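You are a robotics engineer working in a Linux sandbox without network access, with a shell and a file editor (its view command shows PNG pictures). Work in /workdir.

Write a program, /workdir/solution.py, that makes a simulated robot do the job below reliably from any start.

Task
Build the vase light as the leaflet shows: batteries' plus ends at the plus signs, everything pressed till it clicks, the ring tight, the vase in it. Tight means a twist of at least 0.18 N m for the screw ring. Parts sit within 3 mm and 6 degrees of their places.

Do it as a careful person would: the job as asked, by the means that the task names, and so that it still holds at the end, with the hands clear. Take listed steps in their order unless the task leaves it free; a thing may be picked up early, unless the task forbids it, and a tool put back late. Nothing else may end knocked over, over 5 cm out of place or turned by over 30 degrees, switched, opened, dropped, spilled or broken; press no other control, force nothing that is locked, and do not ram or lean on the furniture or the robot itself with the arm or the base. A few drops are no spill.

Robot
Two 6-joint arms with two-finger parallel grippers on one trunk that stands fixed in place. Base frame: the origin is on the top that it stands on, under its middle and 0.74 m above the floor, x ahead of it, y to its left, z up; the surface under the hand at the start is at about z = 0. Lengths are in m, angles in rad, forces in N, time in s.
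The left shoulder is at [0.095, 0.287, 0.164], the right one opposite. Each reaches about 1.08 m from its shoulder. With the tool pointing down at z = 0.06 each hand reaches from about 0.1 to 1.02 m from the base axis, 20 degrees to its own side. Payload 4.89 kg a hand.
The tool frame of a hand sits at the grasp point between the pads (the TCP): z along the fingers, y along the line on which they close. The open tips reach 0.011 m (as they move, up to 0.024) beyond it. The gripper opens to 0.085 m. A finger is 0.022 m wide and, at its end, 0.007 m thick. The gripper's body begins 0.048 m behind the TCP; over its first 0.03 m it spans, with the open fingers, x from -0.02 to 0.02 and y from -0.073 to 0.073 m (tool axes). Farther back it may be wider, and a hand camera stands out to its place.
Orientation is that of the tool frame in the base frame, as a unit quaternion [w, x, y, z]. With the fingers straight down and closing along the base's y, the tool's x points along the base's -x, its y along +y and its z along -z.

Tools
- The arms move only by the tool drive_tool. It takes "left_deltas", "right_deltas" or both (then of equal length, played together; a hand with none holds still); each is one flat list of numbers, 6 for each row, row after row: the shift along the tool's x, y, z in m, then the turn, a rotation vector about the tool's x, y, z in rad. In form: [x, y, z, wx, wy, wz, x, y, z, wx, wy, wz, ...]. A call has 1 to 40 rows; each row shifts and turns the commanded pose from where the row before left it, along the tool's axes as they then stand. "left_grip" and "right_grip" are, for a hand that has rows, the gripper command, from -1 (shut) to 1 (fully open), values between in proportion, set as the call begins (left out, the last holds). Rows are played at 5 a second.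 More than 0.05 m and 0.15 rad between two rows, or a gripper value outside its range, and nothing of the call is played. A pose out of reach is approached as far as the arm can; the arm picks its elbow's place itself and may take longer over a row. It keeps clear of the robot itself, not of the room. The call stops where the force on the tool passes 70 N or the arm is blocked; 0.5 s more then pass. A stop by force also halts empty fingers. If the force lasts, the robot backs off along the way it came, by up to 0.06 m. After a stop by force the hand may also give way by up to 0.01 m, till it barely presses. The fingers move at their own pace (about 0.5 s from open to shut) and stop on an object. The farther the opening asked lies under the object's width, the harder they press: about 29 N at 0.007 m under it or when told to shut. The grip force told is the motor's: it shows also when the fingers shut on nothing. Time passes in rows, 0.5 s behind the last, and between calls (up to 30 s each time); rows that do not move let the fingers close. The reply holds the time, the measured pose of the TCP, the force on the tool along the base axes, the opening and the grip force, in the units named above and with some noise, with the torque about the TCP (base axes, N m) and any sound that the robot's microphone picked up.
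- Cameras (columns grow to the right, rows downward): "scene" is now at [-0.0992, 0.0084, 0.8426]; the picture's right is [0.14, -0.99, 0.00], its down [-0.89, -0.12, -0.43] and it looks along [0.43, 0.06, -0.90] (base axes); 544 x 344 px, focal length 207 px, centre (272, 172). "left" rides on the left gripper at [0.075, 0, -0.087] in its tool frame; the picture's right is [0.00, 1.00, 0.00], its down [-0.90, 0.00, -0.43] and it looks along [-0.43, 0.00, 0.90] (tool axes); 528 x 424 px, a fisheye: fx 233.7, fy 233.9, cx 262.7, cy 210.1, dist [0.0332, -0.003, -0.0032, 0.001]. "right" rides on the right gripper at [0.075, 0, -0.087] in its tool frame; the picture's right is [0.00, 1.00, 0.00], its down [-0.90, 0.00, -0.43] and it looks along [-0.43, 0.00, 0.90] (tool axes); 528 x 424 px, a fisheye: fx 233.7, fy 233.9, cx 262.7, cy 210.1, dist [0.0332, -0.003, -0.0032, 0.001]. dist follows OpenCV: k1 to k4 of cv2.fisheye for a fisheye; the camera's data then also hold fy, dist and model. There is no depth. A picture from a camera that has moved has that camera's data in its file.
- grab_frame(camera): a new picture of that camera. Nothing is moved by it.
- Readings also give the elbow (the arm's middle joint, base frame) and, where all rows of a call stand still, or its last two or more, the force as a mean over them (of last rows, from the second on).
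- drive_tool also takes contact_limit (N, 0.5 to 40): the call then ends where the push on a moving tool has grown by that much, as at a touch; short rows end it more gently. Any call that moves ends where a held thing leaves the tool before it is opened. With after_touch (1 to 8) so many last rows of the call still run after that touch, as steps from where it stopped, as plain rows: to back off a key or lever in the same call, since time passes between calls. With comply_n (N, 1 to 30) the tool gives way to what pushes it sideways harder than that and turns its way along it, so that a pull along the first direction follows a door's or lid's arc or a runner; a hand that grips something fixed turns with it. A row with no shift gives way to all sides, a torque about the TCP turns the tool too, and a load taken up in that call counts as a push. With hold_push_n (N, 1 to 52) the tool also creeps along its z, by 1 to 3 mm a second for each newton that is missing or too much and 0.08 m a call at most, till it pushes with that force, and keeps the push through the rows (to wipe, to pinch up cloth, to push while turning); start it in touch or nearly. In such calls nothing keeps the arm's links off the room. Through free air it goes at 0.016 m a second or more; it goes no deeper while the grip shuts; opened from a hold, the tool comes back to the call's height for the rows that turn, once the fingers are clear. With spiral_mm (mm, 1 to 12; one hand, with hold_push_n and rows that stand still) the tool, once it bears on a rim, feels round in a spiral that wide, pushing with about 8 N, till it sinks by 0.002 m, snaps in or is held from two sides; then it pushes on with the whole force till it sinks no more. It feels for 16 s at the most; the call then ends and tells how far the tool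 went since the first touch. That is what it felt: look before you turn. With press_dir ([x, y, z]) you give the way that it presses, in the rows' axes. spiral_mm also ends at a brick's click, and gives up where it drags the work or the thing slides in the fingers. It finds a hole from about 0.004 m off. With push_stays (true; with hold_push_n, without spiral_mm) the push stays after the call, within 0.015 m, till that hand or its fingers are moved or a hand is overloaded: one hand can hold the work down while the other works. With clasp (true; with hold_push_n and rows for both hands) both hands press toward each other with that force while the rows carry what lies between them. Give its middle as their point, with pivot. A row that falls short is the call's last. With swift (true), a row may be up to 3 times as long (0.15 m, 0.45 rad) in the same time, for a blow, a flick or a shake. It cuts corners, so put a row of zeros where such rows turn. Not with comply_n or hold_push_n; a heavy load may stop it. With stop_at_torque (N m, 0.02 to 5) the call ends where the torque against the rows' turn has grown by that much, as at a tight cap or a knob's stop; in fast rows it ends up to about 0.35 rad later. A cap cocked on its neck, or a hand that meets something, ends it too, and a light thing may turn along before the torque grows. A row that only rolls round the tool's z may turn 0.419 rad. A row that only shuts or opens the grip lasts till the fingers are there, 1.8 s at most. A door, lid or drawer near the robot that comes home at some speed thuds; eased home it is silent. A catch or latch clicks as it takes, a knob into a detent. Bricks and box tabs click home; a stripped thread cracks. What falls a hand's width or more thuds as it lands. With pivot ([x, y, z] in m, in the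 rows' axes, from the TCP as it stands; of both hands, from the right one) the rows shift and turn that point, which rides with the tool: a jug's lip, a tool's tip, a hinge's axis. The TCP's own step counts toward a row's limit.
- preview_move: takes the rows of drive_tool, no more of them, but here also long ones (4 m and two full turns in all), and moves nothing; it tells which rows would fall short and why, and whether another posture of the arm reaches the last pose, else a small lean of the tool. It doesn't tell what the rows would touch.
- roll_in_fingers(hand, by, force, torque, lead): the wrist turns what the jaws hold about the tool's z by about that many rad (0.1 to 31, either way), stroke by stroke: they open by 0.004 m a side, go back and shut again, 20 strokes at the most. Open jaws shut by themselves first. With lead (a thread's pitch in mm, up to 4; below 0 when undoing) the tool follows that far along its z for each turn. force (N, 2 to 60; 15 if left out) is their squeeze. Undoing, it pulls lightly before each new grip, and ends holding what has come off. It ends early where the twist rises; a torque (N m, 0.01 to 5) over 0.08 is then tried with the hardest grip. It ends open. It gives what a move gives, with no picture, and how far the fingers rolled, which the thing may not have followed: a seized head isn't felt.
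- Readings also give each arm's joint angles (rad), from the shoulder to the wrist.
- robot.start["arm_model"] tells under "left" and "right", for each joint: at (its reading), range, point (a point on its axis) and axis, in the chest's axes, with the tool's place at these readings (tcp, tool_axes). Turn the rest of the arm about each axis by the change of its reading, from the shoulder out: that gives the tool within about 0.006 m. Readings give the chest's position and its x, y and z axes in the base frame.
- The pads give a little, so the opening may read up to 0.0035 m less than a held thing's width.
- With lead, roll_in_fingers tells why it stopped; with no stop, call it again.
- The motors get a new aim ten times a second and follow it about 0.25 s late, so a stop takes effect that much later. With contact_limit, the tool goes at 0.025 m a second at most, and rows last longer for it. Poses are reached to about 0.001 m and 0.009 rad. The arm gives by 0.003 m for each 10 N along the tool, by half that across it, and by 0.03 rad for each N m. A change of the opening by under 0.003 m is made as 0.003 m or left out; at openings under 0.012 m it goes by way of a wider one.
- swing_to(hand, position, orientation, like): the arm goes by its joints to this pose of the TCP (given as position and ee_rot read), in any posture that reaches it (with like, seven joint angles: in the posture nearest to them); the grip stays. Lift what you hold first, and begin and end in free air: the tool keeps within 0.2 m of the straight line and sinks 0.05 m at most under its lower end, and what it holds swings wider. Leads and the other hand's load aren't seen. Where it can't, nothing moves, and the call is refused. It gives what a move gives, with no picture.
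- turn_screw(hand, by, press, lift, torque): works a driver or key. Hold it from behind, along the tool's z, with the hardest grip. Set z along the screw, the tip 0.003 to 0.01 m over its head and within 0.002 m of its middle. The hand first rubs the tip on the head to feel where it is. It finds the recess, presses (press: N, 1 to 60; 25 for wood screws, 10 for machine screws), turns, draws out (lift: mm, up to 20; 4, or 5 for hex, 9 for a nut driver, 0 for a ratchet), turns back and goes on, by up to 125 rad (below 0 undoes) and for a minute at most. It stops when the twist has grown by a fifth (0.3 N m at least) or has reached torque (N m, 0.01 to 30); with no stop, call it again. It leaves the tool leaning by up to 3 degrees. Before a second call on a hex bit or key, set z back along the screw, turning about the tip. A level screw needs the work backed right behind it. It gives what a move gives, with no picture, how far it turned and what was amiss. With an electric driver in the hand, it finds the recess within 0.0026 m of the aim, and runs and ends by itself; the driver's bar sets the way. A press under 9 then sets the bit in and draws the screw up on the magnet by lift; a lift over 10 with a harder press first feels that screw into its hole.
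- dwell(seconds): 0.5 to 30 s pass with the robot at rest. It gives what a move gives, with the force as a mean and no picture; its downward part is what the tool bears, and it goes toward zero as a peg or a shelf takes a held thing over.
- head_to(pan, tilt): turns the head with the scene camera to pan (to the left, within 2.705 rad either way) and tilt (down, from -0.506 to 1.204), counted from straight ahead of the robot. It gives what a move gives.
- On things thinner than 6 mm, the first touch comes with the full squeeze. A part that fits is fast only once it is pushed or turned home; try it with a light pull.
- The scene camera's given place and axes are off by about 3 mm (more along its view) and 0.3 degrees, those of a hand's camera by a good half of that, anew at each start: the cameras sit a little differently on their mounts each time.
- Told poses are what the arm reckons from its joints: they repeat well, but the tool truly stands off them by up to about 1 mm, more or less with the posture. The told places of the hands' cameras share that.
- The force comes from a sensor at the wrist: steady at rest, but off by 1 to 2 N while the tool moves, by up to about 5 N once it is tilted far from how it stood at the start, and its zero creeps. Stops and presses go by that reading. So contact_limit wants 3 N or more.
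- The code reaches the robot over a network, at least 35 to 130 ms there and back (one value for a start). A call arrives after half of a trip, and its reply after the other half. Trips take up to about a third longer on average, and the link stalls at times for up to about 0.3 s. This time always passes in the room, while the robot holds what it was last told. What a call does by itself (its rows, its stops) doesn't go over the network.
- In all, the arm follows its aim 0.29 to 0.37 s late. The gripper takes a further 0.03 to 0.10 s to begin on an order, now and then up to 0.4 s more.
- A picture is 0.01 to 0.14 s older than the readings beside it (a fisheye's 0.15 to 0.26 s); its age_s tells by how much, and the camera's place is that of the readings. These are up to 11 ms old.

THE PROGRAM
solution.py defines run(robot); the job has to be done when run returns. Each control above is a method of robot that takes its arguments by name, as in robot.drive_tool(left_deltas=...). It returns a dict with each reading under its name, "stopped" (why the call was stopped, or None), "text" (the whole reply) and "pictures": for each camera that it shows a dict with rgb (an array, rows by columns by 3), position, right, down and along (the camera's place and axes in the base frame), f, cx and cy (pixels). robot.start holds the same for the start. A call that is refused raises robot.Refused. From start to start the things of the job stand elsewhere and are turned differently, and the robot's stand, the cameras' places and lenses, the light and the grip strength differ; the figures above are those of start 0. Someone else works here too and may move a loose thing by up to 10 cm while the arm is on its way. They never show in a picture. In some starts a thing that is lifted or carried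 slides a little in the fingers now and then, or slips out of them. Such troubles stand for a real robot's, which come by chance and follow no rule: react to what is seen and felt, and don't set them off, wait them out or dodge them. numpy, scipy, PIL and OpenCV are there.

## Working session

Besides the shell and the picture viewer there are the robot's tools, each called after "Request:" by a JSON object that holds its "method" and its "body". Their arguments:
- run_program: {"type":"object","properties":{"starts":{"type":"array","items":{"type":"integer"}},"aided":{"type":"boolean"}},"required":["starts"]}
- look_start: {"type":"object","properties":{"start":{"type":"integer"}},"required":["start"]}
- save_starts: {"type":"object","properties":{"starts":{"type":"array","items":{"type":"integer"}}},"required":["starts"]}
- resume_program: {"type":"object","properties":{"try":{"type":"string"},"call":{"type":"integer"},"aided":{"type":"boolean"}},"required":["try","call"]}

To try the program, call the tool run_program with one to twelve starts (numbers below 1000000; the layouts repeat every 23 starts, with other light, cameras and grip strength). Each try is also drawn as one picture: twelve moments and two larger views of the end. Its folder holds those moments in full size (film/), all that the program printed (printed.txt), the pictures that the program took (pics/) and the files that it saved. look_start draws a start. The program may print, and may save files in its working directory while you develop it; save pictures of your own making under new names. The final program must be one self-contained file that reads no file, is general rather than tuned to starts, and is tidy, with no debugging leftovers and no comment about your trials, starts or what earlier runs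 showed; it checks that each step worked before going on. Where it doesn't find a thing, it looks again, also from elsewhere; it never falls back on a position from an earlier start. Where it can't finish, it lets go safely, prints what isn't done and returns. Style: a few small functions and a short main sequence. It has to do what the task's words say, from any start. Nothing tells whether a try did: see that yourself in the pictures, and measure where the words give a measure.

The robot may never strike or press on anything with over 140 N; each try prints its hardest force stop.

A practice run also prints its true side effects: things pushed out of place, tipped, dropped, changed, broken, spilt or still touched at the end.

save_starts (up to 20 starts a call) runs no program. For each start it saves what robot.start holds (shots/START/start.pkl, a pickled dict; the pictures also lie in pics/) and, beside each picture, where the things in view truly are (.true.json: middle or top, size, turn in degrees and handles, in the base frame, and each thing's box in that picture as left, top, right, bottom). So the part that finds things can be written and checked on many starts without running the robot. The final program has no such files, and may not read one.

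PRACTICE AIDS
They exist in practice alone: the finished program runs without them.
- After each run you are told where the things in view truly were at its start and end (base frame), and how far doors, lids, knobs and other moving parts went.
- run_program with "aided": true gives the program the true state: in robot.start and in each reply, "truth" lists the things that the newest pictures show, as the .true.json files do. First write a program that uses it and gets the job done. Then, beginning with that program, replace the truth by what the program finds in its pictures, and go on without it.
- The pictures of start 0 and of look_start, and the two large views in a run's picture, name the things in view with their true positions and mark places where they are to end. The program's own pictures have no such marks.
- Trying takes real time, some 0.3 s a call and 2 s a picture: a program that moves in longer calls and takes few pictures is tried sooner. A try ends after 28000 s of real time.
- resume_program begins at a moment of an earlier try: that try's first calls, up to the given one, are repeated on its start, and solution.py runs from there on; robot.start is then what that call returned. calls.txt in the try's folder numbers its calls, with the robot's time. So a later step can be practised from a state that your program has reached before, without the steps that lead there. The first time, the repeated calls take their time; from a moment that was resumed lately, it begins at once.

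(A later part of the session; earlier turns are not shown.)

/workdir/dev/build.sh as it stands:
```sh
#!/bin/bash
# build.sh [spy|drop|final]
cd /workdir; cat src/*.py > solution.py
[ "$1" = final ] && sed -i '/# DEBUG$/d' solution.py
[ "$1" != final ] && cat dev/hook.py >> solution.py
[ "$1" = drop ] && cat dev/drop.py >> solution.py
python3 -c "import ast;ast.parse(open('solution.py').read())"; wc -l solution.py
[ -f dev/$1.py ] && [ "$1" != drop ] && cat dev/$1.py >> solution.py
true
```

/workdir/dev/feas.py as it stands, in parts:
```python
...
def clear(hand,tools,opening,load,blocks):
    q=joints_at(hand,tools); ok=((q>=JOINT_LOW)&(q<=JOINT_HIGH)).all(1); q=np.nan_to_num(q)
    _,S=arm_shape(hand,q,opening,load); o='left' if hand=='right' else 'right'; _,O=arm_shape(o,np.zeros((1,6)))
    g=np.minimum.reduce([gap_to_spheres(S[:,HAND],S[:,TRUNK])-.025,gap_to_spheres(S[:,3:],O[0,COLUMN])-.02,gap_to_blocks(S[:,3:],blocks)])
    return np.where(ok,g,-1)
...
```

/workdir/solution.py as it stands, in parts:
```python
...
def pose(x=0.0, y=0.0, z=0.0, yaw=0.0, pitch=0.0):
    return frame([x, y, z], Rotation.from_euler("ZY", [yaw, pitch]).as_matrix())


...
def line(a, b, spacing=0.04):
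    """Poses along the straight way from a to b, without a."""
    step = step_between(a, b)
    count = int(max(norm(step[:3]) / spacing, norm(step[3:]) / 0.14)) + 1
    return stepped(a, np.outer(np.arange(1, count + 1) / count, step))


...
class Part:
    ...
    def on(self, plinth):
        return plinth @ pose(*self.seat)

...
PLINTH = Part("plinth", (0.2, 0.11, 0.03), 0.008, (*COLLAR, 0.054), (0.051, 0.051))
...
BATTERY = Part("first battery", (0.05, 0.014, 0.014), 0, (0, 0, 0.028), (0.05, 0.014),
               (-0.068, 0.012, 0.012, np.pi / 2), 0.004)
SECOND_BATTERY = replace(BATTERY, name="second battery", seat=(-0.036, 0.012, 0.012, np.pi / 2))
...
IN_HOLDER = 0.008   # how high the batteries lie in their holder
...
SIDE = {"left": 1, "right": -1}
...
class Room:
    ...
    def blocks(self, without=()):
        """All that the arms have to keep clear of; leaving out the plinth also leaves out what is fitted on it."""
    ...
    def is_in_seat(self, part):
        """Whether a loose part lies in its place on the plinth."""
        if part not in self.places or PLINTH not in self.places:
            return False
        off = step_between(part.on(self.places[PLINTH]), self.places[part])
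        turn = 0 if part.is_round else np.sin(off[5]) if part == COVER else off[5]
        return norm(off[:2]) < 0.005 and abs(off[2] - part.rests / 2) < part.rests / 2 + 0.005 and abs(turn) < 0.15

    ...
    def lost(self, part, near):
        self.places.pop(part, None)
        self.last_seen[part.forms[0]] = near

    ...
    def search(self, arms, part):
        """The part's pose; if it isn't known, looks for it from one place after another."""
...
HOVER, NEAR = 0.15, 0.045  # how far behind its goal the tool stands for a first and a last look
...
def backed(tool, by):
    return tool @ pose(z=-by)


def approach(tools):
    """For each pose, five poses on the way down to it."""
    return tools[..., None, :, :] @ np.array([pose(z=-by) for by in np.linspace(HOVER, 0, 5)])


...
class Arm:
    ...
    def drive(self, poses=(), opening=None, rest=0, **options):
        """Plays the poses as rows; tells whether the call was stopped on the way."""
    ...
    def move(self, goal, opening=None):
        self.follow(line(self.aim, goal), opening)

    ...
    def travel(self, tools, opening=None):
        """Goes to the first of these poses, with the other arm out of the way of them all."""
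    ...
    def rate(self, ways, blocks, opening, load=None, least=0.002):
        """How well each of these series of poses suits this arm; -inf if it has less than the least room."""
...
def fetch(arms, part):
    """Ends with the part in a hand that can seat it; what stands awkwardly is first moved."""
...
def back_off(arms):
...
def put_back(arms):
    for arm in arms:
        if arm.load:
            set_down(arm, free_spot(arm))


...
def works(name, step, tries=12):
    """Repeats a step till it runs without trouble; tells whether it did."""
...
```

View /tmp/a.png

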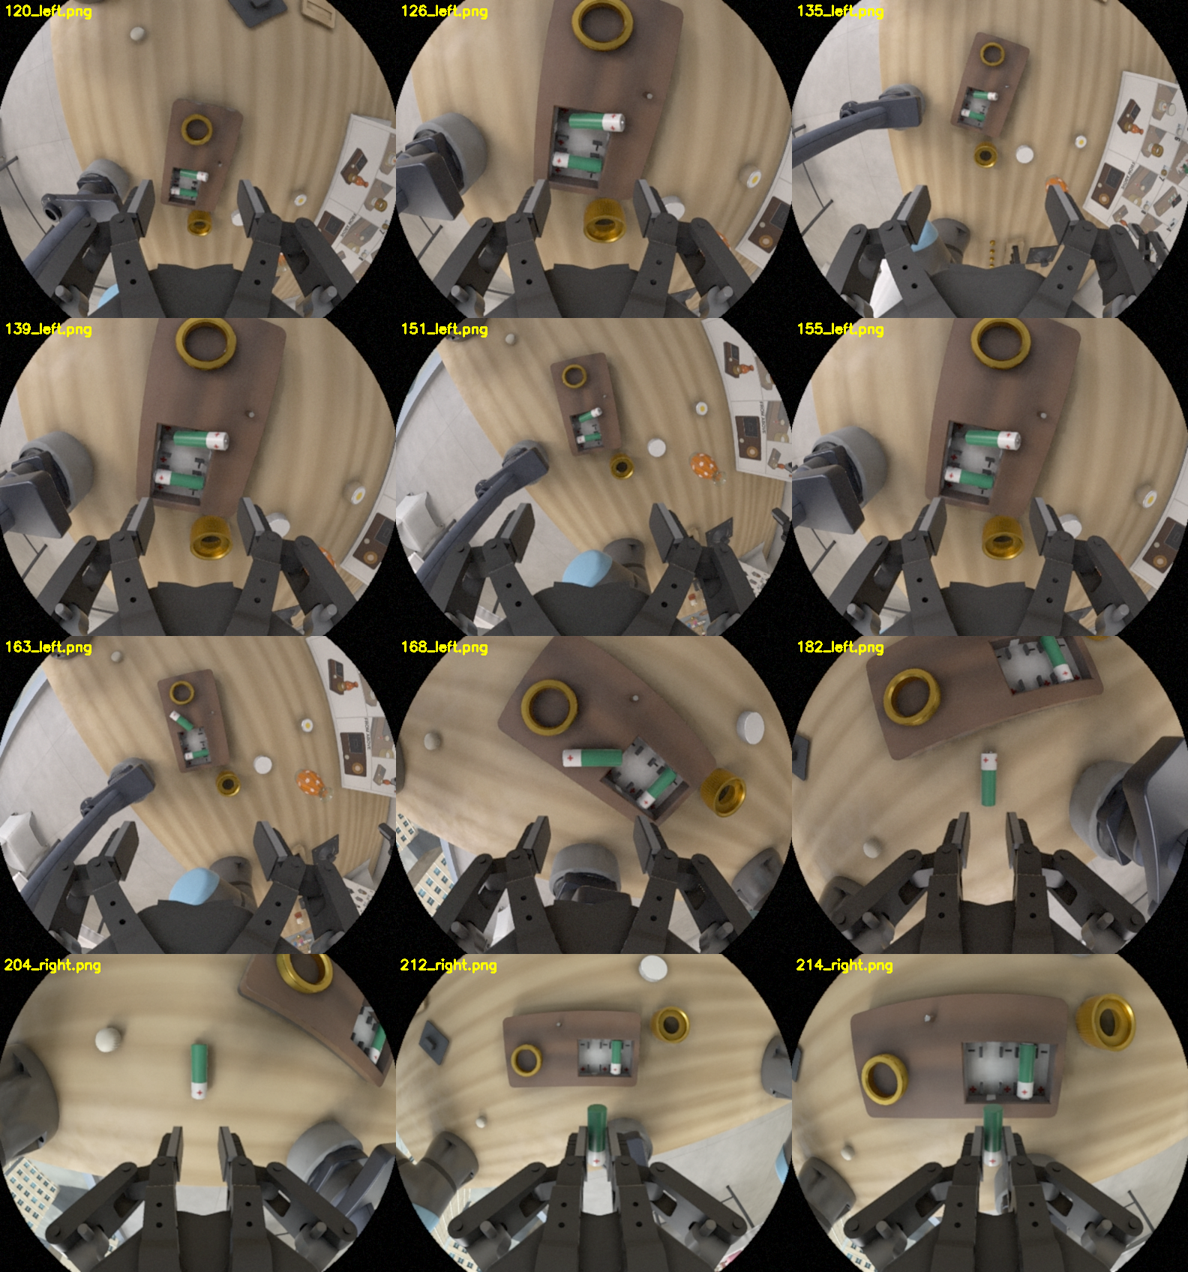

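```bash
cd /workdir/dev; cat hook.py; echo ------; cat drop.py; echo ------; cat perch.py; echo -----; cat resume.py; echo ----; cat sum.sh lg.sh pv.py
```

```text
# ---- practice only: a log of all calls and the pictures with their truth
import pickle as _pk, sys as _sys, time as _time
_LOG=open('log.txt','w',buffering=1); _print=print
def print(*a):
    _print(*a,file=_LOG); s=' '.join(map(str,a))
    if (': ' in s and not s.startswith(('#',' '))) or s.startswith(('slid','NO CL','cpu','not seen')): _print(s[:120])
def _true(t):
    k=t['name'].split()[-1]; yaw=np.radians(t['yaw'])+(np.pi/2 if k=='battery' else 0)
    return pose(*t['centre'][:2],t['centre'][2]-0.007 if k=='battery' else max(0,t['foot_top_z'][0]),yaw)
_notice0=Room.notice
def _notice(self,picture,wanted=None):
    before=dict(self.places); seen=_notice0(self,picture,wanted); out=[]
    for p in seen+[p for p in self.places if p not in before]:
        ts=[_true(t) for t in self.robot.truth if t['name'].split()[-1]==p.kind]; P=self.places[p]; s=p.kind[:3]+['','~','^'][int(p.tipped)]
        if p not in before: s+='+NEW'+str(P[:3,3].round(3))
        elif apart(P,before[p])>.012: s+='+MOVED'+str(P[:3,3].round(3))
        if ts:
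            e=step_between(min(ts,key=lambda t:apart(t,P)),P); s+='(%.1f %.1f%s)'%(e[0]*1000,e[1]*1000,'' if p.is_round else ' %.1fd'%np.degrees(e[5]))+('!WRONG' if norm(e[:2])>.012 else '')
        out.append(s)
    print('      seen',*out)
    if wanted and wanted not in seen: print('not seen',wanted.name)
    return seen
Room.notice=_notice
_form0=find_form
def find_form(picture,part,guess):
    r=_form0(picture,part,guess); t=[t for t in _SPY[0].truth if t['name'].split()[-1]==part.kind]
    print(f"form: {part.kind} {part.tipped}->{r[2].tipped} {r[0]:.2f} yaw {np.degrees(step_between(guess[0],r[1])[5]):.0f} z{r[1][2,3]*1000:.0f}",*[f"true {x['tilt']} off {norm(r[1][:2,3]-x['centre'][:2])*1000:.0f}" for x in t]); return r
_SPY=[]
_look0=Arm.look
def _look(self):
    h=self.held; p=_look0(self)
    if self.load and norm(h-self.held)>1e-4: print('      slid by',round((self.held[2,3]-h[2,3])*1000,1),round((self.held[1,3]-h[1,3])*1000) or '')
    return p
Arm.look=_look
class _Spy:
    def __init__(s,r): _SPY.append(s); s._r=r; s.start=r.start; s.Refused=r.Refused; s.truth=r.start.get('truth') or []; s.n=0; s.last={k:v for k,v in r.start.items() if k!='pictures'}; s.seen={}
    def __getattr__(s,name):
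        def call(**kw):
            f=_sys._getframe(1); who=[]; room=None; part=None
            while f and len(who)<12:
                who.append(f.f_code.co_name); o=f.f_locals.get('self')
                if isinstance(o,Room): room=o
                if isinstance(o,Arm): room=o.room
                if part is None and isinstance(f.f_locals.get('part'),Part): part=f.f_locals['part'].name
                f=f.f_back
            who=[w for w in who if w not in('_follow','works','is_there','<genexpr>','drive','follow','run_route','look','_look','locate','_core_run','run','fit','fit_once','<module>','_run_code','_run_module_as_main')][:3]
            r=getattr(s._r,name)(**kw); s.n+=1
            if name=='grab_frame':
                s.truth=r.get('truth') or []; c=kw['camera']
                _pk.dump(dict(pic=r['pictures'][c],truth=s.truth,pose=s.last,who=who,part=part,camera=c,n=s.n,
                    arms={a.hand:dict(aim=a.aim,opening=a.opening,load=a.load and a.load.name+'~'*int(a.load.tipped),held=a.held,mount=a.mount) for a in room.arms},table=room.table,leaflet=room.leaflet,
                    places={p.name+'~'*p.tipped:v for p,v in room.places.items()},last_seen={p.name:v for p,v in room.last_seen.items()},fitted=[p.name for p in room.fitted]),open(f'p{s.n:03d}.pkl','wb'))
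                print(f'#{s.n} pic {c} {part} {who}')
                for t in s.truth:
                    k=t['name']; cur=(t['centre'],t['yaw'],t['tilt'])
                    if k!='battery' and k in s.seen and k.split()[-1] in [p.kind for p in STEPS+[PLINTH]] and (norm(np.subtract(cur[0],s.seen[k][0]))>0.0025 or abs(cur[2]-s.seen[k][2])>20) and not any(a.load and a.load.kind==k.split()[-1] for a in room.arms): print('      moved',k,s.seen[k],'->',cur)
                    s.seen[k]=cur
                    for a in room.arms:
                        if a.load and a.load.kind==k.split()[-1] and norm(np.subtract(t['centre'],a.tool[:3,3]))<0.08:
                            print('      in hand',k,(transformed(inv(a.tool),np.array([t['centre']]))[0]*1000).round(1),'tilt',t['tilt'],'size',t['size'],t['foot_top_z'])
            else:
                s.last={k:v for k,v in r.items() if k!='pictures'}; h='left' if 'left_deltas' in kw else 'right'
                ex=[l for l in r['text'].split('\n') if not l.startswith(('t:','left_','right_','chest','head','left joints','right joints'))]
                print(f"#{s.n} t{r['t']:.0f} {h[0]} {'<'.join(who)} n{len(kw.get(h+'_deltas',[]))//6}",r[h+'_position'],'F',r[h+'_contact_force'],'w',r[h+'_gripper_width'],r[h+'_grasp_force'],*[e[:150] for e in ex])
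            return r
        return call
_core_run=run
def run(robot):
    t=_time.process_time(); _core_run(_Spy(robot)); print('cpu',round(_time.process_time()-t,1))
------

# ---- practice only: lets things fall on purpose, to try the recovery
_follow0=Arm.follow; _R=[]; _when={}
def _follow(self,poses,opening=None):
    if not _R:
        _R.append(np.random.default_rng(int(np.asarray(self.robot.start['pictures']['scene']['rgb'])[:50].sum())))
        for p in STEPS:
            if _R[0].random()<dict(battery=.15,cover=.2,vase=.35).get(p.kind,.65): _when[p]=_R[0].choice([0,1,1,1,2,3],p=[.35,.15,.15,.15,.15,.05])
        print('# drops',{p.name:int(k) for p,k in _when.items()})
    if self.load in _when:
        _when[self.load]-=1
        if _when[self.load]<0:
            del _when[self.load]; k=_R[0].integers(len(poses)//2,len(poses)) if len(poses)<7 else _R[0].integers(1,len(poses)); w=self.opening
            self.drive(poses[:k]); print('DROP: ',self.load.name,self.aim[:3,3].round(2))
            self.drive(poses[k:k+4],min(w+.012,.085),rest=1); self.drive(opening=0.0,rest=1); self.opening=w; self.check_grip()
    return _follow0(self,poses,opening)
Arm.follow=_follow
------

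# ---- practice only: drops parts on the holder
def _core_run(robot):
    room = Room(robot)
    room.arms = arms = [Arm(robot, hand, room) for hand in SIDE]
    arms[0].other, arms[1].other = arms[1], arms[0]
    works("survey", room.survey)
    slots=[room.search(arms,b).copy() for b in STEPS[:2]]
    for b in STEPS[:2]: works(b.name, partial(fit, arms, b))
    R=np.random.default_rng(int(np.asarray(robot.start['pictures']['scene']['rgb'])[:50].sum()))
    def get(part,tried):
        if tried%4==3: room.snags.clear(); room.barred.clear()
        back_off(arms); put_back(arms)
        for _ in range(6):
            if room.form_of(part).tipped: turn_up(arms, room.form_of(part))
        fetch(arms,part)
    for part in (KNOB,KNOB,PUCK,CAP,KNOB):
        if not works(part.name,partial(get,part)): print('RESULT: failed',part.name); continue
        arm=[a for a in arms if a.load][0]
        at=slots[R.integers(2)]@pose(*R.normal(0,[0.012,0.006]),0.03)
        tools=at@spins(12)@pose(pitch=R.uniform(-.25,.25))@inv(arm.held); m=arm.rate(approach(tools),room.blocks(),arm.opening,arm.load)
        if not np.isfinite(m).any():
            print('RESULT: no way over the holder'); put_back(arms); continue
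        T=tools[m.argmax()]
        def drop(tried):
            arm.travel(approach(T)); arm.move(T)
        if not works('drop',drop,1): continue
        arm.drive(opening=arm.opening+.02,rest=2); arm.load=None; room.lost(part,arm.tool); arm.move(backed(T,HOVER)); arm.look()
        print('DROP: ',[(t['centre'],t['tilt']) for t in robot.truth if t['name']==part.name])
        ok=works(part.name,partial(get,part))
        if ok:
            [a for a in arms if a.load][0].look(); print('RESULT: ',[(t['name'],t['tilt']) for t in robot.truth if t['name']==part.name]); works('back',lambda t:put_back(arms),2)
        else: print('RESULT: failed',part.name)
-----

# ---- practice only: goes on from the middle of a try
def run(robot):
    for h in SIDE: r=robot.drive_tool(**{h+'_deltas':[0]*6,h+'_grip':1.0})
    st=dict(r); st['pictures']={h:robot.grab_frame(camera=h)['pictures'][h] for h in SIDE}; st.setdefault('head pan, tilt',[0.138,1.126])
    robot=_Spy(robot); robot.start=st; robot.last={k:v for k,v in st.items() if k!='pictures'}
    room = Room(robot)
    room.arms = arms = [Arm(robot, hand, room) for hand in SIDE]
    arms[0].other, arms[1].other = arms[1], arms[0]
    room.fitted=STEPS[:_FROM]; room.last_seen[STEPS[_FROM]]=pose(*_AT)
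    works("survey", room.survey) and all(works(part.name, partial(fit, arms, part)) for part in STEPS[_FROM:_TO])
----
#!/bin/bash
# sum.sh run : per start, the touches and what was amiss
for d in /workdir/runs/$1_*; do echo -n "${d##*/}: "; grep -E "touch \[|pressed \[|fingertips|slid by|WRONG|MOVED|^not seen|^[a-zA-Z ]*: " $d/log.txt | python3 -c "
import sys,re
o=[]
for l in sys.stdin:
    l=l.strip(); m=re.match(r'(.*) (touch|pressed) \[(.*)\] (\w+)',l)
    if m: o.append((m[1].split()[-1][:3]+':' if m[2]=='touch' else '>')+m[3].split()[-1]+('' if m[4]=='True' else '!'))
    elif l.startswith('seen'): o+=[re.sub(r'\[.*?\]','',x) for x in re.findall(r'\w+(?:\+\w+\[.*?\])?(?:\(.*?\))?(?:!WRONG)?',l) if 'WRONG' in x or 'MOVED' in x]
    else: o.append('<'+l.replace('slid by ','s')[:70]+'>')
print(' '.join(o).replace(' >','>')[:${2:-600}])"; done
#!/bin/bash
# lg.sh run from to
awk -v a=$2 -v b=$3 '/^#[0-9]+ /{n=substr($1,2)+0} n>=a&&n<=b' /workdir/runs/*$1/log.txt | sed 's/; the commanded pose.*//; s/^ *//; s/, /,/g' | cut -c1-${4:-175}
# pv.py run n... : pictures with the open mask, known places and what find gives
from data import *
import lib
def rebuild(d):
    room=Room(None); room.table,room.leaflet=d['table'],d['leaflet']; room.places={PARTS[k]:v for k,v in d['places'].items()}; room.fitted=[PARTS[k] for k in d['fitted']]
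    room.last_seen={PARTS[k]:v for k,v in d.get('last_seen',{}).items()}
    class R:
        def grab_frame(s,camera): return dict(pictures={camera:d['pic']})
    for h,a in d['arms'].items():
        arm=Arm.__new__(Arm); arm.__dict__.update(a); arm.robot,arm.hand,arm.room,arm.reading=R(),h,room,d['pose']; arm.load=PARTS.get(a['load']); arm.mount_sure=9; arm.told_mount=a['mount']; room.arms.append(arm)
    arm=[a for a in room.arms if a.hand==d['camera']][0]
    return room,arm
if __name__=='__main__':
    ims=[]
    for a in sys.argv[1:]:
        if not a.isdigit(): run_=glob.glob(f'/workdir/runs/*{a}')[-1]; continue
        d=load(f'{run_}/p{int(a):03d}.pkl'); room,arm=rebuild(d); P=arm.look(); im=gam(P.shot['rgb'])[:,:,::-1].copy()
        cv2.drawContours(im,cv2.findContours(np.uint8(P.open),cv2.RETR_LIST,cv2.CHAIN_APPROX_SIMPLE)[0],-1,(255,128,0),1); txt=[]
        for p,pl in list(room.places.items()):
            v=P.in_view(p,pl)
            if v>.05:
                s,f=room.find(P,p,pl); txt.append(f'{p.kind[:3]} v{v:.2f} s{s:.2f} l{P.likeness(marks_at(p,f[2,3]),f[None])[0]:.2f}')
                for r in P.match_edges(shapes_of(p,room.fitted if p==PLINTH else ()),f,2): cv2.circle(im,tuple(np.int32(P.pixels(r[None,:3])[0].round())),1,(0,0,255) if r[7]>2 else (255,0,255),-1)
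        print(a,txt,[p.kind for p in room.notice(P)]); cv2.putText(im,a,(5,20),0,.6,(0,255,255),2); ims.append(im)
    sheet('/tmp/a.png',ims,min(3,len(ims)))
```

```bash
cd /workdir/dev; cat > bat.py <<'E'

# ---- practice only: drops batteries over the holder and over the bay
def print(*a): _print(*a,file=_LOG)
def _core_run(robot):
    room = Room(robot)
    room.arms = arms = [Arm(robot, hand, room) for hand in SIDE]
    arms[0].other, arms[1].other = arms[1], arms[0]
    works("survey", room.survey)
    R=np.random.default_rng(int(np.asarray(robot.start['pictures']['scene']['rgb'])[:50].sum()))
    used=[0]; out=[]
    def holder(): return [a for a in arms if a.load][0]
    def get(part,tried):
        used[0]=tried
        if tried%4==3: room.snags.clear(); room.barred.clear()
        back_off(arms); put_back(arms); room.search(arms,PLINTH); room.search(arms,part)
        if not room.is_in_seat(part): fetch(arms,part)
    def fall(arm,part,poses):
        k=R.integers(1,len(poses)); w=arm.opening
        arm.drive(poses[:k]); z=arm.aim[2,3]; arm.drive(poses[k:k+4],w+.008,rest=1); arm.drive(poses[k+4:],0.0,rest=1)
        arm.load=None; room.lost(part,arm.tool); print('DROP: ',part.name,round(z,3),robot.n)
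        ok=works(part.name,partial(get,part)); print('RESULT: ',ok,used[0],robot.n); out.append(str(used[0]) if ok else 'FAIL'); return ok
    def body():
        room.search(arms,BATTERY); room.search(arms,SECOND_BATTERY)
        if not works('get',partial(get,BATTERY)): return
        slot=room.first_seen[BATTERY]; first=True
        for k in range(5):
            arm=holder(); at=room.first_seen[BATTERY]
            if first and arm.taken_from[2,3]==IN_HOLDER: slot=arm.taken_from.copy()
            first=False
            tools=np.array([slot@pose(yaw=y)@inv(arm.held) for y in (0,np.pi)]); m=arm.rate(approach(tools),room.blocks(),arm.opening,arm.load)
            if not np.isfinite(m).any(): out.append('noway'); break
            T=tools[m.argmax()]
            if not works('go',lambda t:(arm.travel(approach(T)),arm.move(backed(T,.02))),1): break
            if not fall(arm,BATTERY,line(arm.aim,backed(T,HOVER),.02)): return
            if not any(a.load for a in arms): break
        out.append('|')
        if not works('first',partial(fit,arms,BATTERY)): return
        if not works('get',partial(get,SECOND_BATTERY)): return
        for k in range(4):
            if not any(a.load for a in arms): out.append('seat'); break
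            arm=holder(); T=SECOND_BATTERY.on(room.places[PLINTH])@inv(arm.held)
            if not works('go',lambda t:arm.travel(approach(T)),1): break
            if not fall(arm,SECOND_BATTERY,line(arm.aim,backed(T,.03)@pose(R.normal(0,.01)),.02)): return
    body(); _print(*out)
E
cd ..; bash dev/build.sh bat; tail -3 solution.py
```

```text
1617 solution.py
            if not works('go',lambda t:arm.travel(approach(T)),1): break
            if not fall(arm,SECOND_BATTERY,line(arm.aim,backed(T,.03)@pose(R.normal(0,.01)),.02)): return
    body(); _print(*out)
```

Request:
{"method": "run_program", "body": {"starts": [0,1,3,4,5,8,9,11,12,14], "aided": true}}

```text
start 0: the program ran to its end; ended at 446 s after 258 calls; force stops 0; side effects: none; picture: runs/044_start0/film.png
truly, at the start (base frame, m): walnut plinth middle [0.187, 0.051, 0.021], turned 93.0 degrees; diffuser cap middle [0.28, -0.123, 0.008], turned -128.0 degrees; orange bud vase middle [0.368, -0.207, 0.058], turned -107.0 degrees; battery middle [0.446, 0.343, 0.015], turned -104.0 degrees; battery middle [0.436, 0.301, 0.015], turned -104.0 degrees; battery cover middle [0.319, 0.299, 0.01], turned 30.0 degrees; lamp puck middle [0.416, -0.083, 0.012], turned 98.0 degrees; screw ring middle [0.186, -0.12, 0.016], turned -94.0 degrees; dimmer knob middle [0.123, 0.259, 0.009], turned -167.0 degrees; leaflet middle [0.608, -0.11, 0.133], turned -94.0 degrees; cell holder middle [0.441, 0.323, 0.006], turned -104.0 degrees
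truly, at the end (base frame, m): walnut plinth middle [0.187, 0.051, 0.021], turned 93.0 degrees; diffuser cap middle [0.28, -0.123, 0.008], turned -128.0 degrees; orange bud vase middle [0.368, -0.207, 0.058], turned -107.0 degrees; battery middle [0.171, 0.014, 0.028], turned 99.0 degrees; battery middle [0.179, -0.017, 0.019], turned -90.0 degrees; battery cover middle [0.319, 0.299, 0.01], turned 30.0 degrees; lamp puck middle [0.417, -0.083, 0.012], turned 98.0 degrees; screw ring middle [0.186, -0.12, 0.016], turned -94.0 degrees; dimmer knob middle [0.123, 0.259, 0.009], turned -167.0 degrees; leaflet middle [0.608, -0.11, 0.133], turned -94.0 degrees
1 1 0 0 0 | 0 seat

start 1: the program ran to its end; ended at 42 s after 27 calls; force stops 0; side effects: none; picture: runs/044_start1/film.png
truly, at the start (base frame, m): walnut plinth middle [0.231, -0.169, 0.021], turned -40.0 degrees; diffuser cap middle [0.407, -0.24, 0.008], turned -170.0 degrees; orange bud vase middle [0.471, -0.402, 0.058], turned -171.0 degrees; battery middle [0.047, 0.104, 0.015], turned -54.0 degrees; battery middle [0.073, 0.069, 0.015], turned -54.0 degrees; battery cover middle [0.044, -0.232, 0.01], turned -5.0 degrees; lamp puck middle [0.379, -0.161, 0.012], turned -82.0 degrees; screw ring middle [0.277, -0.471, 0.016], turned -165.0 degrees; dimmer knob middle [0.189, 0.034, 0.009], turned 0.0 degrees; leaflet middle [0.505, 0.012, 0.133], turned -37.0 degrees; corner post middle [0.601, -0.552, 0.054], turned -45.0 degrees; dome nut middle [0.543, -0.602, 0.009], turned -45.0 degrees; corner post middle [0.636, -0.587, 0.054], turned -45.0 degrees; dome nut middle [0.582, -0.641, 0.009], turned -45.0 degrees; corner post middle [0.672, -0.622, 0.054], turned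 -45.0 degrees; post holder middle [0.654, -0.605, 0.012], turned -45.0 degrees
truly, at the end (base frame, m): walnut plinth middle [0.231, -0.169, 0.021], turned -40.0 degrees; diffuser cap middle [0.407, -0.24, 0.008], turned -170.0 degrees; orange bud vase middle [0.471, -0.402, 0.058], turned -171.0 degrees; battery middle [0.047, 0.104, 0.015], turned -54.0 degrees; battery middle [0.072, 0.069, 0.015], turned -54.0 degrees; battery cover middle [0.044, -0.232, 0.01], turned -5.0 degrees; lamp puck middle [0.379, -0.161, 0.012], turned -82.0 degrees; screw ring middle [0.277, -0.471, 0.016], turned -165.0 degrees; dimmer knob middle [0.189, 0.034, 0.009], turned 0.0 degrees; cell holder middle [0.059, 0.088, 0.006], turned -54.0 degrees; corner post middle [0.601, -0.552, 0.054], turned -45.0 degrees
FAIL

start 3: the program ran to its end; ended at 436 s after 243 calls; force stops 0; side effects: none; picture: runs/044_start3/film.png
truly, at the start (base frame, m): walnut plinth middle [0.5, 0.378, 0.021], turned 144.0 degrees; diffuser cap middle [0.405, 0.142, 0.008], turned 142.0 degrees; orange bud vase middle [0.213, 0.16, 0.058], turned 147.0 degrees; battery middle [0.581, 0.548, 0.015], turned -116.0 degrees; battery middle [0.562, 0.508, 0.015], turned -116.0 degrees; battery cover middle [0.32, 0.469, 0.01], turned 126.0 degrees; lamp puck middle [0.313, 0.256, 0.012], turned 126.0 degrees; screw ring middle [0.116, 0.076, 0.016], turned 75.0 degrees; dimmer knob middle [0.404, 0.559, 0.009], turned -18.0 degrees; leaflet middle [0.484, -0.04, 0.133], turned -146.0 degrees; cell holder middle [0.572, 0.529, 0.006], turned -116.0 degrees
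truly, at the end (base frame, m): walnut plinth middle [0.5, 0.378, 0.021], turned 144.0 degrees; diffuser cap middle [0.405, 0.142, 0.008], turned 142.0 degrees; orange bud vase middle [0.213, 0.16, 0.058], turned 147.0 degrees; battery middle [0.576, 0.503, 0.018], turned -137.0 degrees; battery middle [0.549, 0.328, 0.019], turned -36.0 degrees; battery cover middle [0.32, 0.469, 0.01], turned 126.0 degrees; lamp puck middle [0.313, 0.256, 0.012], turned 126.0 degrees; screw ring middle [0.116, 0.076, 0.016], turned 75.0 degrees; dimmer knob middle [0.404, 0.559, 0.009], turned -18.0 degrees; cell holder middle [0.572, 0.529, 0.006], turned -116.0 degrees; leaflet middle [0.484, -0.04, 0.133], turned -146.0 degrees
0 0 0 0 0 |

start 4: the program ran to its end; ended at 582 s after 351 calls; force stops 0; side effects: none; picture: runs/044_start4/film.png
truly, at the start (base frame, m): walnut plinth middle [0.248, -0.095, 0.021], turned -21.0 degrees; diffuser cap middle [0.414, -0.172, 0.008], turned 26.0 degrees; orange bud vase middle [0.393, -0.352, 0.058], turned 9.0 degrees; battery middle [0.217, 0.249, 0.015], turned -97.0 degrees; battery middle [0.212, 0.205, 0.015], turned -97.0 degrees; battery cover middle [0.2, 0.428, 0.01], turned -87.0 degrees; lamp puck middle [0.211, 0.053, 0.012], turned -147.0 degrees; screw ring middle [0.05, -0.129, 0.016], turned -169.0 degrees; dimmer knob middle [0.325, 0.402, 0.009], turned -62.0 degrees; leaflet middle [0.634, -0.122, 0.133], turned -99.0 degrees; cell holder middle [0.215, 0.228, 0.006], turned -97.0 degrees
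truly, at the end (base frame, m): walnut plinth middle [0.228, -0.118, 0.021], turned -28.0 degrees; diffuser cap middle [0.414, -0.172, 0.008], turned 26.0 degrees; orange bud vase middle [0.393, -0.352, 0.058], turned 9.0 degrees; battery middle [0.174, -0.075, 0.019], turned -29.0 degrees; battery middle [0.202, -0.09, 0.026], turned -28.0 degrees; battery cover middle [0.2, 0.428, 0.01], turned -87.0 degrees; lamp puck middle [0.211, 0.053, 0.012], turned -147.0 degrees; screw ring middle [0.05, -0.129, 0.016], turned -169.0 degrees; dimmer knob middle [0.325, 0.402, 0.009], turned -62.0 degrees; corner post middle [0.285, -0.715, 0.054], turned -90.0 degrees; corner post middle [0.285, -0.665, 0.054], turned -90.0 degrees; dome nut middle [0.208, -0.725, 0.009], turned -90.0 degrees; corner post middle [0.285, -0.615, 0.054], turned -90.0 degrees; dome nut middle [0.208, -0.67, 0.009], turned -90.0 degrees; post holder middle [0.285, -0.64, 0.012], turned -90.0 degrees; lantern roof middle [0.41, -0.67, 0.028], turned -90.0 degrees
1 0 0 0 0 | 5 seat

start 5: the program ran to its end; ended at 148 s after 78 calls; force stops 0; side effects: none; picture: runs/044_start5/film.png
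truly, at the start (base frame, m): walnut plinth middle [0.325, 0.311, 0.021], turned -51.0 degrees; diffuser cap middle [0.316, 0.124, 0.008], turned 101.0 degrees; orange bud vase middle [0.207, -0.108, 0.058], turned 54.0 degrees; battery middle [0.429, 0.559, 0.015], turned -110.0 degrees; battery middle [0.414, 0.517, 0.015], turned -110.0 degrees; battery cover middle [0.242, 0.606, 0.01], turned -4.0 degrees; screw ring middle [0.128, 0.014, 0.016], turned -178.0 degrees; dimmer knob middle [0.277, 0.493, 0.009], turned -161.0 degrees; leaflet middle [0.612, 0.182, 0.133], turned -77.0 degrees; cell holder middle [0.422, 0.539, 0.006], turned -110.0 degrees
truly, at the end (base frame, m): walnut plinth middle [0.325, 0.311, 0.021], turned -51.0 degrees; diffuser cap middle [0.316, 0.124, 0.008], turned 101.0 degrees; orange bud vase middle [0.207, -0.108, 0.058], turned 54.0 degrees; battery middle [0.419, 0.519, 0.015], turned -110.0 degrees; battery middle [0.291, 0.372, 0.019], turned -51.0 degrees; battery cover middle [0.242, 0.606, 0.01], turned -4.0 degrees; lamp puck middle [0.114, 0.215, 0.012], turned 172.0 degrees; screw ring middle [0.128, 0.014, 0.016], turned -178.0 degrees; dimmer knob middle [0.277, 0.493, 0.009], turned -161.0 degrees; cell holder middle [0.422, 0.539, 0.006], turned -110.0 degrees; leaflet middle [0.612, 0.182, 0.133], turned -77.0 degrees
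noway |

start 8: the program ran to its end; ended at 677 s after 412 calls; force stops 0; side effects: none; picture: runs/044_start8/film.png
truly, at the start (base frame, m): walnut plinth middle [0.192, -0.048, 0.021], turned 95.0 degrees; diffuser cap middle [0.298, -0.245, 0.008], turned -106.0 degrees; orange bud vase middle [0.3, -0.402, 0.058], turned -179.0 degrees; battery middle [0.336, 0.256, 0.015], turned -93.0 degrees; battery middle [0.334, 0.212, 0.015], turned -93.0 degrees; battery cover middle [0.221, 0.172, 0.01], turned -110.0 degrees; lamp puck middle [0.126, -0.232, 0.012], turned -93.0 degrees; screw ring middle [0.05, -0.172, 0.016], turned -112.0 degrees; dimmer knob middle [0.265, 0.34, 0.009], turned 165.0 degrees; leaflet middle [0.624, -0.115, 0.133], turned -98.0 degrees; cell holder middle [0.335, 0.235, 0.006], turned -93.0 degrees; corner post middle [0.285, -0.615, 0.054], turned -90.0 degrees; corner post middle [0.285, -0.665, 0.054], turned -90.0 degrees; lantern roof middle [0.41, -0.72, 0.028], turned -90.0 degrees
truly, at the end (base frame, m): walnut plinth middle [0.192, -0.049, 0.021], turned 95.0 degrees; diffuser cap middle [0.298, -0.245, 0.008], turned -106.0 degrees; orange bud vase middle [0.3, -0.402, 0.058], turned -179.0 degrees; battery middle [0.186, -0.117, 0.019], turned -85.0 degrees; battery middle [0.179, -0.086, 0.028], turned 109.0 degrees; battery cover middle [0.221, 0.172, 0.01], turned -110.0 degrees; lamp puck middle [0.126, -0.232, 0.012], turned -93.0 degrees; screw ring middle [0.05, -0.172, 0.016], turned -112.0 degrees; dimmer knob middle [0.265, 0.34, 0.009], turned 165.0 degrees; cell holder middle [0.335, 0.235, 0.006], turned -93.0 degrees
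0 1 0 0 1 | 0 0 0 1

start 9: the program ran to its end; ended at 704 s after 416 calls; force stops 5, the hardest at 70 N; side effects: vl cell0 is still touched; picture: runs/044_start9/film.png
truly, at the start (base frame, m): walnut plinth middle [0.36, 0.372, 0.021], turned 112.0 degrees; diffuser cap middle [0.263, 0.148, 0.008], turned -89.0 degrees; orange bud vase middle [0.107, 0.117, 0.058], turned 28.0 degrees; battery middle [0.562, 0.537, 0.015], turned -112.0 degrees; battery middle [0.546, 0.496, 0.015], turned -112.0 degrees; battery cover middle [0.291, 0.622, 0.01], turned -86.0 degrees; lamp puck middle [0.135, 0.264, 0.012], turned -41.0 degrees; screw ring middle [0.026, 0.252, 0.016], turned 161.0 degrees; dimmer knob middle [0.494, 0.424, 0.009], turned -66.0 degrees; leaflet middle [0.503, -0.032, 0.133], turned -140.0 degrees; cell holder middle [0.554, 0.518, 0.006], turned -112.0 degrees
truly, at the end (base frame, m): walnut plinth middle [0.355, 0.369, 0.021], turned 110.0 degrees; diffuser cap middle [0.263, 0.148, 0.008], turned -89.0 degrees; orange bud vase middle [0.107, 0.117, 0.058], turned 28.0 degrees; battery middle [0.352, 0.347, 0.023], turned 110.0 degrees; battery middle [0.366, 0.301, 0.019], turned -71.0 degrees; battery cover middle [0.291, 0.622, 0.01], turned -86.0 degrees; lamp puck middle [0.135, 0.264, 0.012], turned -41.0 degrees; screw ring middle [0.026, 0.252, 0.016], turned 161.0 degrees; dimmer knob middle [0.494, 0.424, 0.009], turned -66.0 degrees; cell holder middle [0.554, 0.518, 0.006], turned -112.0 degrees; leaflet middle [0.503, -0.032, 0.133], turned -140.0 degrees
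0 1 0 0 1 | FAIL

start 11: the program ran to its end; ended at 492 s after 285 calls; force stops 0; side effects: none; picture: runs/044_start11/film.png
truly, at the start (base frame, m): walnut plinth middle [0.183, -0.095, 0.021], turned 29.0 degrees; diffuser cap middle [0.353, -0.071, 0.008], turned 121.0 degrees; orange bud vase middle [0.356, -0.31, 0.058], turned 142.0 degrees; battery middle [0.357, 0.225, 0.015], turned -86.0 degrees; battery middle [0.36, 0.181, 0.015], turned -86.0 degrees; battery cover middle [0.196, 0.269, 0.01], turned -11.0 degrees; lamp puck middle [0.413, -0.187, 0.012], turned -125.0 degrees; screw ring middle [0.245, -0.477, 0.016], turned -128.0 degrees; dimmer knob middle [0.461, 0.063, 0.009], turned -80.0 degrees; leaflet middle [0.605, -0.226, 0.133], turned -91.0 degrees; cell holder middle [0.358, 0.204, 0.006], turned -86.0 degrees
truly, at the end (base frame, m): walnut plinth middle [0.182, -0.095, 0.021], turned 29.0 degrees; diffuser cap middle [0.353, -0.071, 0.008], turned 121.0 degrees; orange bud vase middle [0.356, -0.31, 0.058], turned 142.0 degrees; battery middle [0.117, -0.117, 0.019], turned 29.0 degrees; battery middle [0.145, -0.102, 0.023], turned 29.0 degrees; battery cover middle [0.196, 0.269, 0.01], turned -11.0 degrees; lamp puck middle [0.413, -0.187, 0.012], turned -125.0 degrees; screw ring middle [0.245, -0.477, 0.016], turned -128.0 degrees; dimmer knob middle [0.461, 0.063, 0.009], turned -80.0 degrees; cell holder middle [0.359, 0.204, 0.006], turned -86.0 degrees
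0 0 0 0 0 | 0 seat

start 12: the program ran to its end; ended at 274 s after 151 calls; force stops 0; side effects: none; picture: runs/044_start12/film.png
truly, at the start (base frame, m): walnut plinth middle [0.23, -0.274, 0.021], turned -4.0 degrees; diffuser cap middle [0.287, -0.483, 0.008], turned 149.0 degrees; orange bud vase middle [0.411, -0.393, 0.058], turned 126.0 degrees; battery middle [0.069, 0.192, 0.015], turned -37.0 degrees; battery middle [0.104, 0.165, 0.015], turned -37.0 degrees; battery cover middle [0.163, -0.047, 0.01], turned -120.0 degrees; lamp puck middle [0.452, -0.241, 0.012], turned 20.0 degrees; screw ring middle [0.441, -0.484, 0.016], turned 127.0 degrees; dimmer knob middle [0.082, -0.173, 0.009], turned -163.0 degrees; leaflet middle [0.538, -0.012, 0.133], turned -38.0 degrees; dome nut middle [0.543, -0.603, 0.009], turned -45.0 degrees; dome nut middle [0.582, -0.641, 0.009], turned -45.0 degrees; dome nut middle [0.621, -0.68, 0.009], turned -45.0 degrees; corner post middle [0.601, -0.552, 0.054], turned -45.0 degrees; corner post middle [0.636, -0.587, 0.054], turned -45.0 degrees; dome nut middle [0.66, -0.719, 0.009], turned -45.0 degrees
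truly, at the end (base frame, m): walnut plinth middle [0.23, -0.274, 0.021], turned -4.0 degrees; diffuser cap middle [0.287, -0.483, 0.008], turned 149.0 degrees; orange bud vase middle [0.411, -0.393, 0.058], turned 126.0 degrees; battery middle [0.163, -0.257, 0.019], turned -4.0 degrees; battery middle [0.194, -0.26, 0.025], turned -11.0 degrees; battery cover middle [0.163, -0.047, 0.01], turned -120.0 degrees; lamp puck middle [0.452, -0.241, 0.012], turned 20.0 degrees; screw ring middle [0.441, -0.484, 0.016], turned 127.0 degrees; dimmer knob middle [0.082, -0.173, 0.009], turned -163.0 degrees
noway | 0 0 seat

start 14: the program ran to its end; ended at 436 s after 252 calls; force stops 0; side effects: none; picture: runs/044_start14/film.png
truly, at the start (base frame, m): walnut plinth middle [0.347, 0.207, 0.021], turned -135.0 degrees; diffuser cap middle [0.203, 0.133, 0.008], turned -125.0 degrees; orange bud vase middle [0.071, 0.115, 0.058], turned 80.0 degrees; battery middle [0.668, 0.399, 0.015], turned -100.0 degrees; battery middle [0.66, 0.356, 0.015], turned -100.0 degrees; battery cover middle [0.257, 0.394, 0.01], turned 81.0 degrees; lamp puck middle [0.122, 0.02, 0.012], turned -137.0 degrees; screw ring middle [0.186, 0.31, 0.016], turned 128.0 degrees; dimmer knob middle [0.529, 0.596, 0.009], turned -16.0 degrees; leaflet middle [0.483, 0.002, 0.133], turned -140.0 degrees; cell holder middle [0.664, 0.379, 0.006], turned -100.0 degrees
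truly, at the end (base frame, m): walnut plinth middle [0.347, 0.207, 0.021], turned -135.0 degrees; diffuser cap middle [0.203, 0.133, 0.008], turned -125.0 degrees; orange bud vase middle [0.071, 0.115, 0.058], turned 80.0 degrees; battery middle [0.403, 0.247, 0.019], turned 46.0 degrees; battery middle [0.381, 0.224, 0.025], turned -146.0 degrees; battery cover middle [0.257, 0.394, 0.01], turned 81.0 degrees; lamp puck middle [0.122, 0.02, 0.012], turned -137.0 degrees; screw ring middle [0.186, 0.31, 0.016], turned 128.0 degrees; dimmer knob middle [0.529, 0.596, 0.009], turned -16.0 degrees; leaflet middle [0.483, 0.002, 0.133], turned -140.0 degrees; cell holder middle [0.664, 0.379, 0.006], turned -100.0 degrees; corner post middle [-0.057, -0.106, 0.054], turned -135.0 degrees
0 0 0 0 0 | 0 seat
```

```bash
cd /workdir; for s in 1 3 5 4 9; do echo == $s; grep -E "^[a-zA-Z ]*: |^not seen" runs/044_start$s/log.txt | uniq -c | cut -c1-110; done; bash dev/lg.sh 044_start1 12 40 200
```

```text
== 1
      1 DROP:  first battery 0.167 24
     12 first battery: no hand gets at the first battery
      1 RESULT:  False 11 27
== 3
      1 DROP:  first battery 0.075 25
      1 RESULT:  True 0 55
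      1 DROP:  first battery 0.167 60
      1 RESULT:  True 0 89
      1 DROP:  first battery 0.149 94
      1 RESULT:  True 0 124
      1 DROP:  first battery 0.167 129
      1 RESULT:  True 0 160
      1 DROP:  first battery 0.075 165
      1 RESULT:  True 0 201
      1 go: the second battery is not in the fingers
== 5
      1 go: the second battery is not in the fingers
== 4
      1 DROP:  first battery 0.112 22
      1 first battery: the first battery is not in the fingers
      1 RESULT:  True 1 65
      1 DROP:  first battery 0.112 70
      1 RESULT:  True 0 101
      1 DROP:  first battery 0.075 106
      1 RESULT:  True 0 135
      1 DROP:  first battery 0.112 140
      1 RESULT:  True 0 169
      1 DROP:  first battery 0.13 174
      1 RESULT:  True 0 203
      1 first: it is not home
      1 first battery fingertips:  -0.5 True
      1 DROP:  second battery 0.087 259
      4 second battery: the fingers don't get down beside the second battery
      1 second battery: the second battery is not in the fingers
      1 RESULT:  True 5 351
== 9
      1 DROP:  first battery 0.13 25
      1 RESULT:  True 0 56
      1 DROP:  first battery 0.112 61
      1 first battery: the first battery is not in the fingers
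      1 RESULT:  True 1 103
      1 DROP:  first battery 0.149 108
      1 RESULT:  True 0 139
      1 DROP:  first battery 0.075 144
      1 RESULT:  True 0 171
      1 DROP:  first battery 0.167 176
      1 first battery: the first battery is not in the fingers
      1 RESULT:  True 1 217
      1 DROP:  second battery 0.087 267
     12 second battery: the second battery is not in the fingers
      1 RESULT:  False 11 416
#12 pic left first battery ['home_in','come_over','take']
seen bat(0.1 -0.1 -0.3d) bat(0.6 -0.1 0.1d) kno(-0.4 1.3)
#13 t22 l move<home_in<come_over n3 [0.0731,0.068,0.0807] F [0.4,-0.2,0.1] w 0.0268 0.0
#14 t23 l move<settle<grasp n3 [0.0726,0.0689,0.0699] F [0.0,-0.1,0.1] w 0.0268 0.1
#15 t24 l move<settle<grasp n3 [0.0734,0.0687,0.0698] F [-0.2,-0.1,-0.3] w 0.0268 0.0
#16 t25 l move<settle<grasp n3 [0.0734,0.0687,0.0698] F [0.2,0.1,-0.3] w 0.0268 0.0
#17 t28 l feel<lower<grasp n12 [0.0731,0.0686,0.0363] F [0.1,0.0,0.4] w 0.0268 0.0
#18 t30 l grasp<take<fetch n1 [0.0731,0.0686,0.0363] F [-0.1,0.0,0.3] w 0.0139 32.9
#19 t31 l move<fetch<get n6 [0.073,0.0694,0.1861] F [-0.9,-0.8,-0.1] w 0.0139 33.0
#20 t33 l travel<<lambda><body n3 [0.0727,0.0684,0.1859] F [-0.5,-0.5,-0.4] w 0.0139 32.3
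#21 t34 l move<<lambda><body n6 [0.0722,0.0686,0.0562] F [-0.1,0.6,0.2] w 0.0139 32.3
#22 t36 l fall<body n6 [0.0725,0.069,0.1673] F [-0.2,-0.1,-0.5] w 0.0139 32.9
#23 t37 l fall<body n2 [0.0725,0.0689,0.1861] F [-0.2,-0.4,-0.4] w 0.0221 0.0 heard: thud
#24 t38 l fall<body n1 [0.0725,0.0689,0.1861] F [-0.1,-0.3,-0.8] w 0.0 26.9
DROP:  first battery 0.167 24
#25 t40 l rise<back_off<get n3 [0.0724,0.069,0.1998] F [-0.4,-0.3,-0.8] w 0.0 26.4
#26 t42 l travel<look_at<search n6 [0.0373,0.0487,0.36] F [0.1,0.1,-0.6] w 0.0852 0.0
#27 pic left first battery ['look_at','search','get']
seen pli(0.3 -0.4 -0.4d) cov(-0.5 -0.3 -179.1d) bat(-1.0 0.2 0.3d) kno(-2.1 -0.3) puc(-0.4 -1.6) cap(1.0 -0.2) bat+NEW[0.071 0.069 0.004](-0.9 0.1 -0.2d)
first battery: no hand gets at the first battery
first battery: no hand gets at the first battery
first battery: no hand gets at the first battery
first battery: no hand gets at the first battery
first battery: no hand gets at the first battery
first battery: no hand gets at the first battery
first battery: no hand gets at the first battery
first battery: no hand gets at the first battery
first battery: no hand gets at the first battery
first battery: no hand gets at the first battery
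first battery: no hand gets at the first battery
first battery: no hand gets at the first battery
RESULT:  False 11 27
cpu 4.5
```

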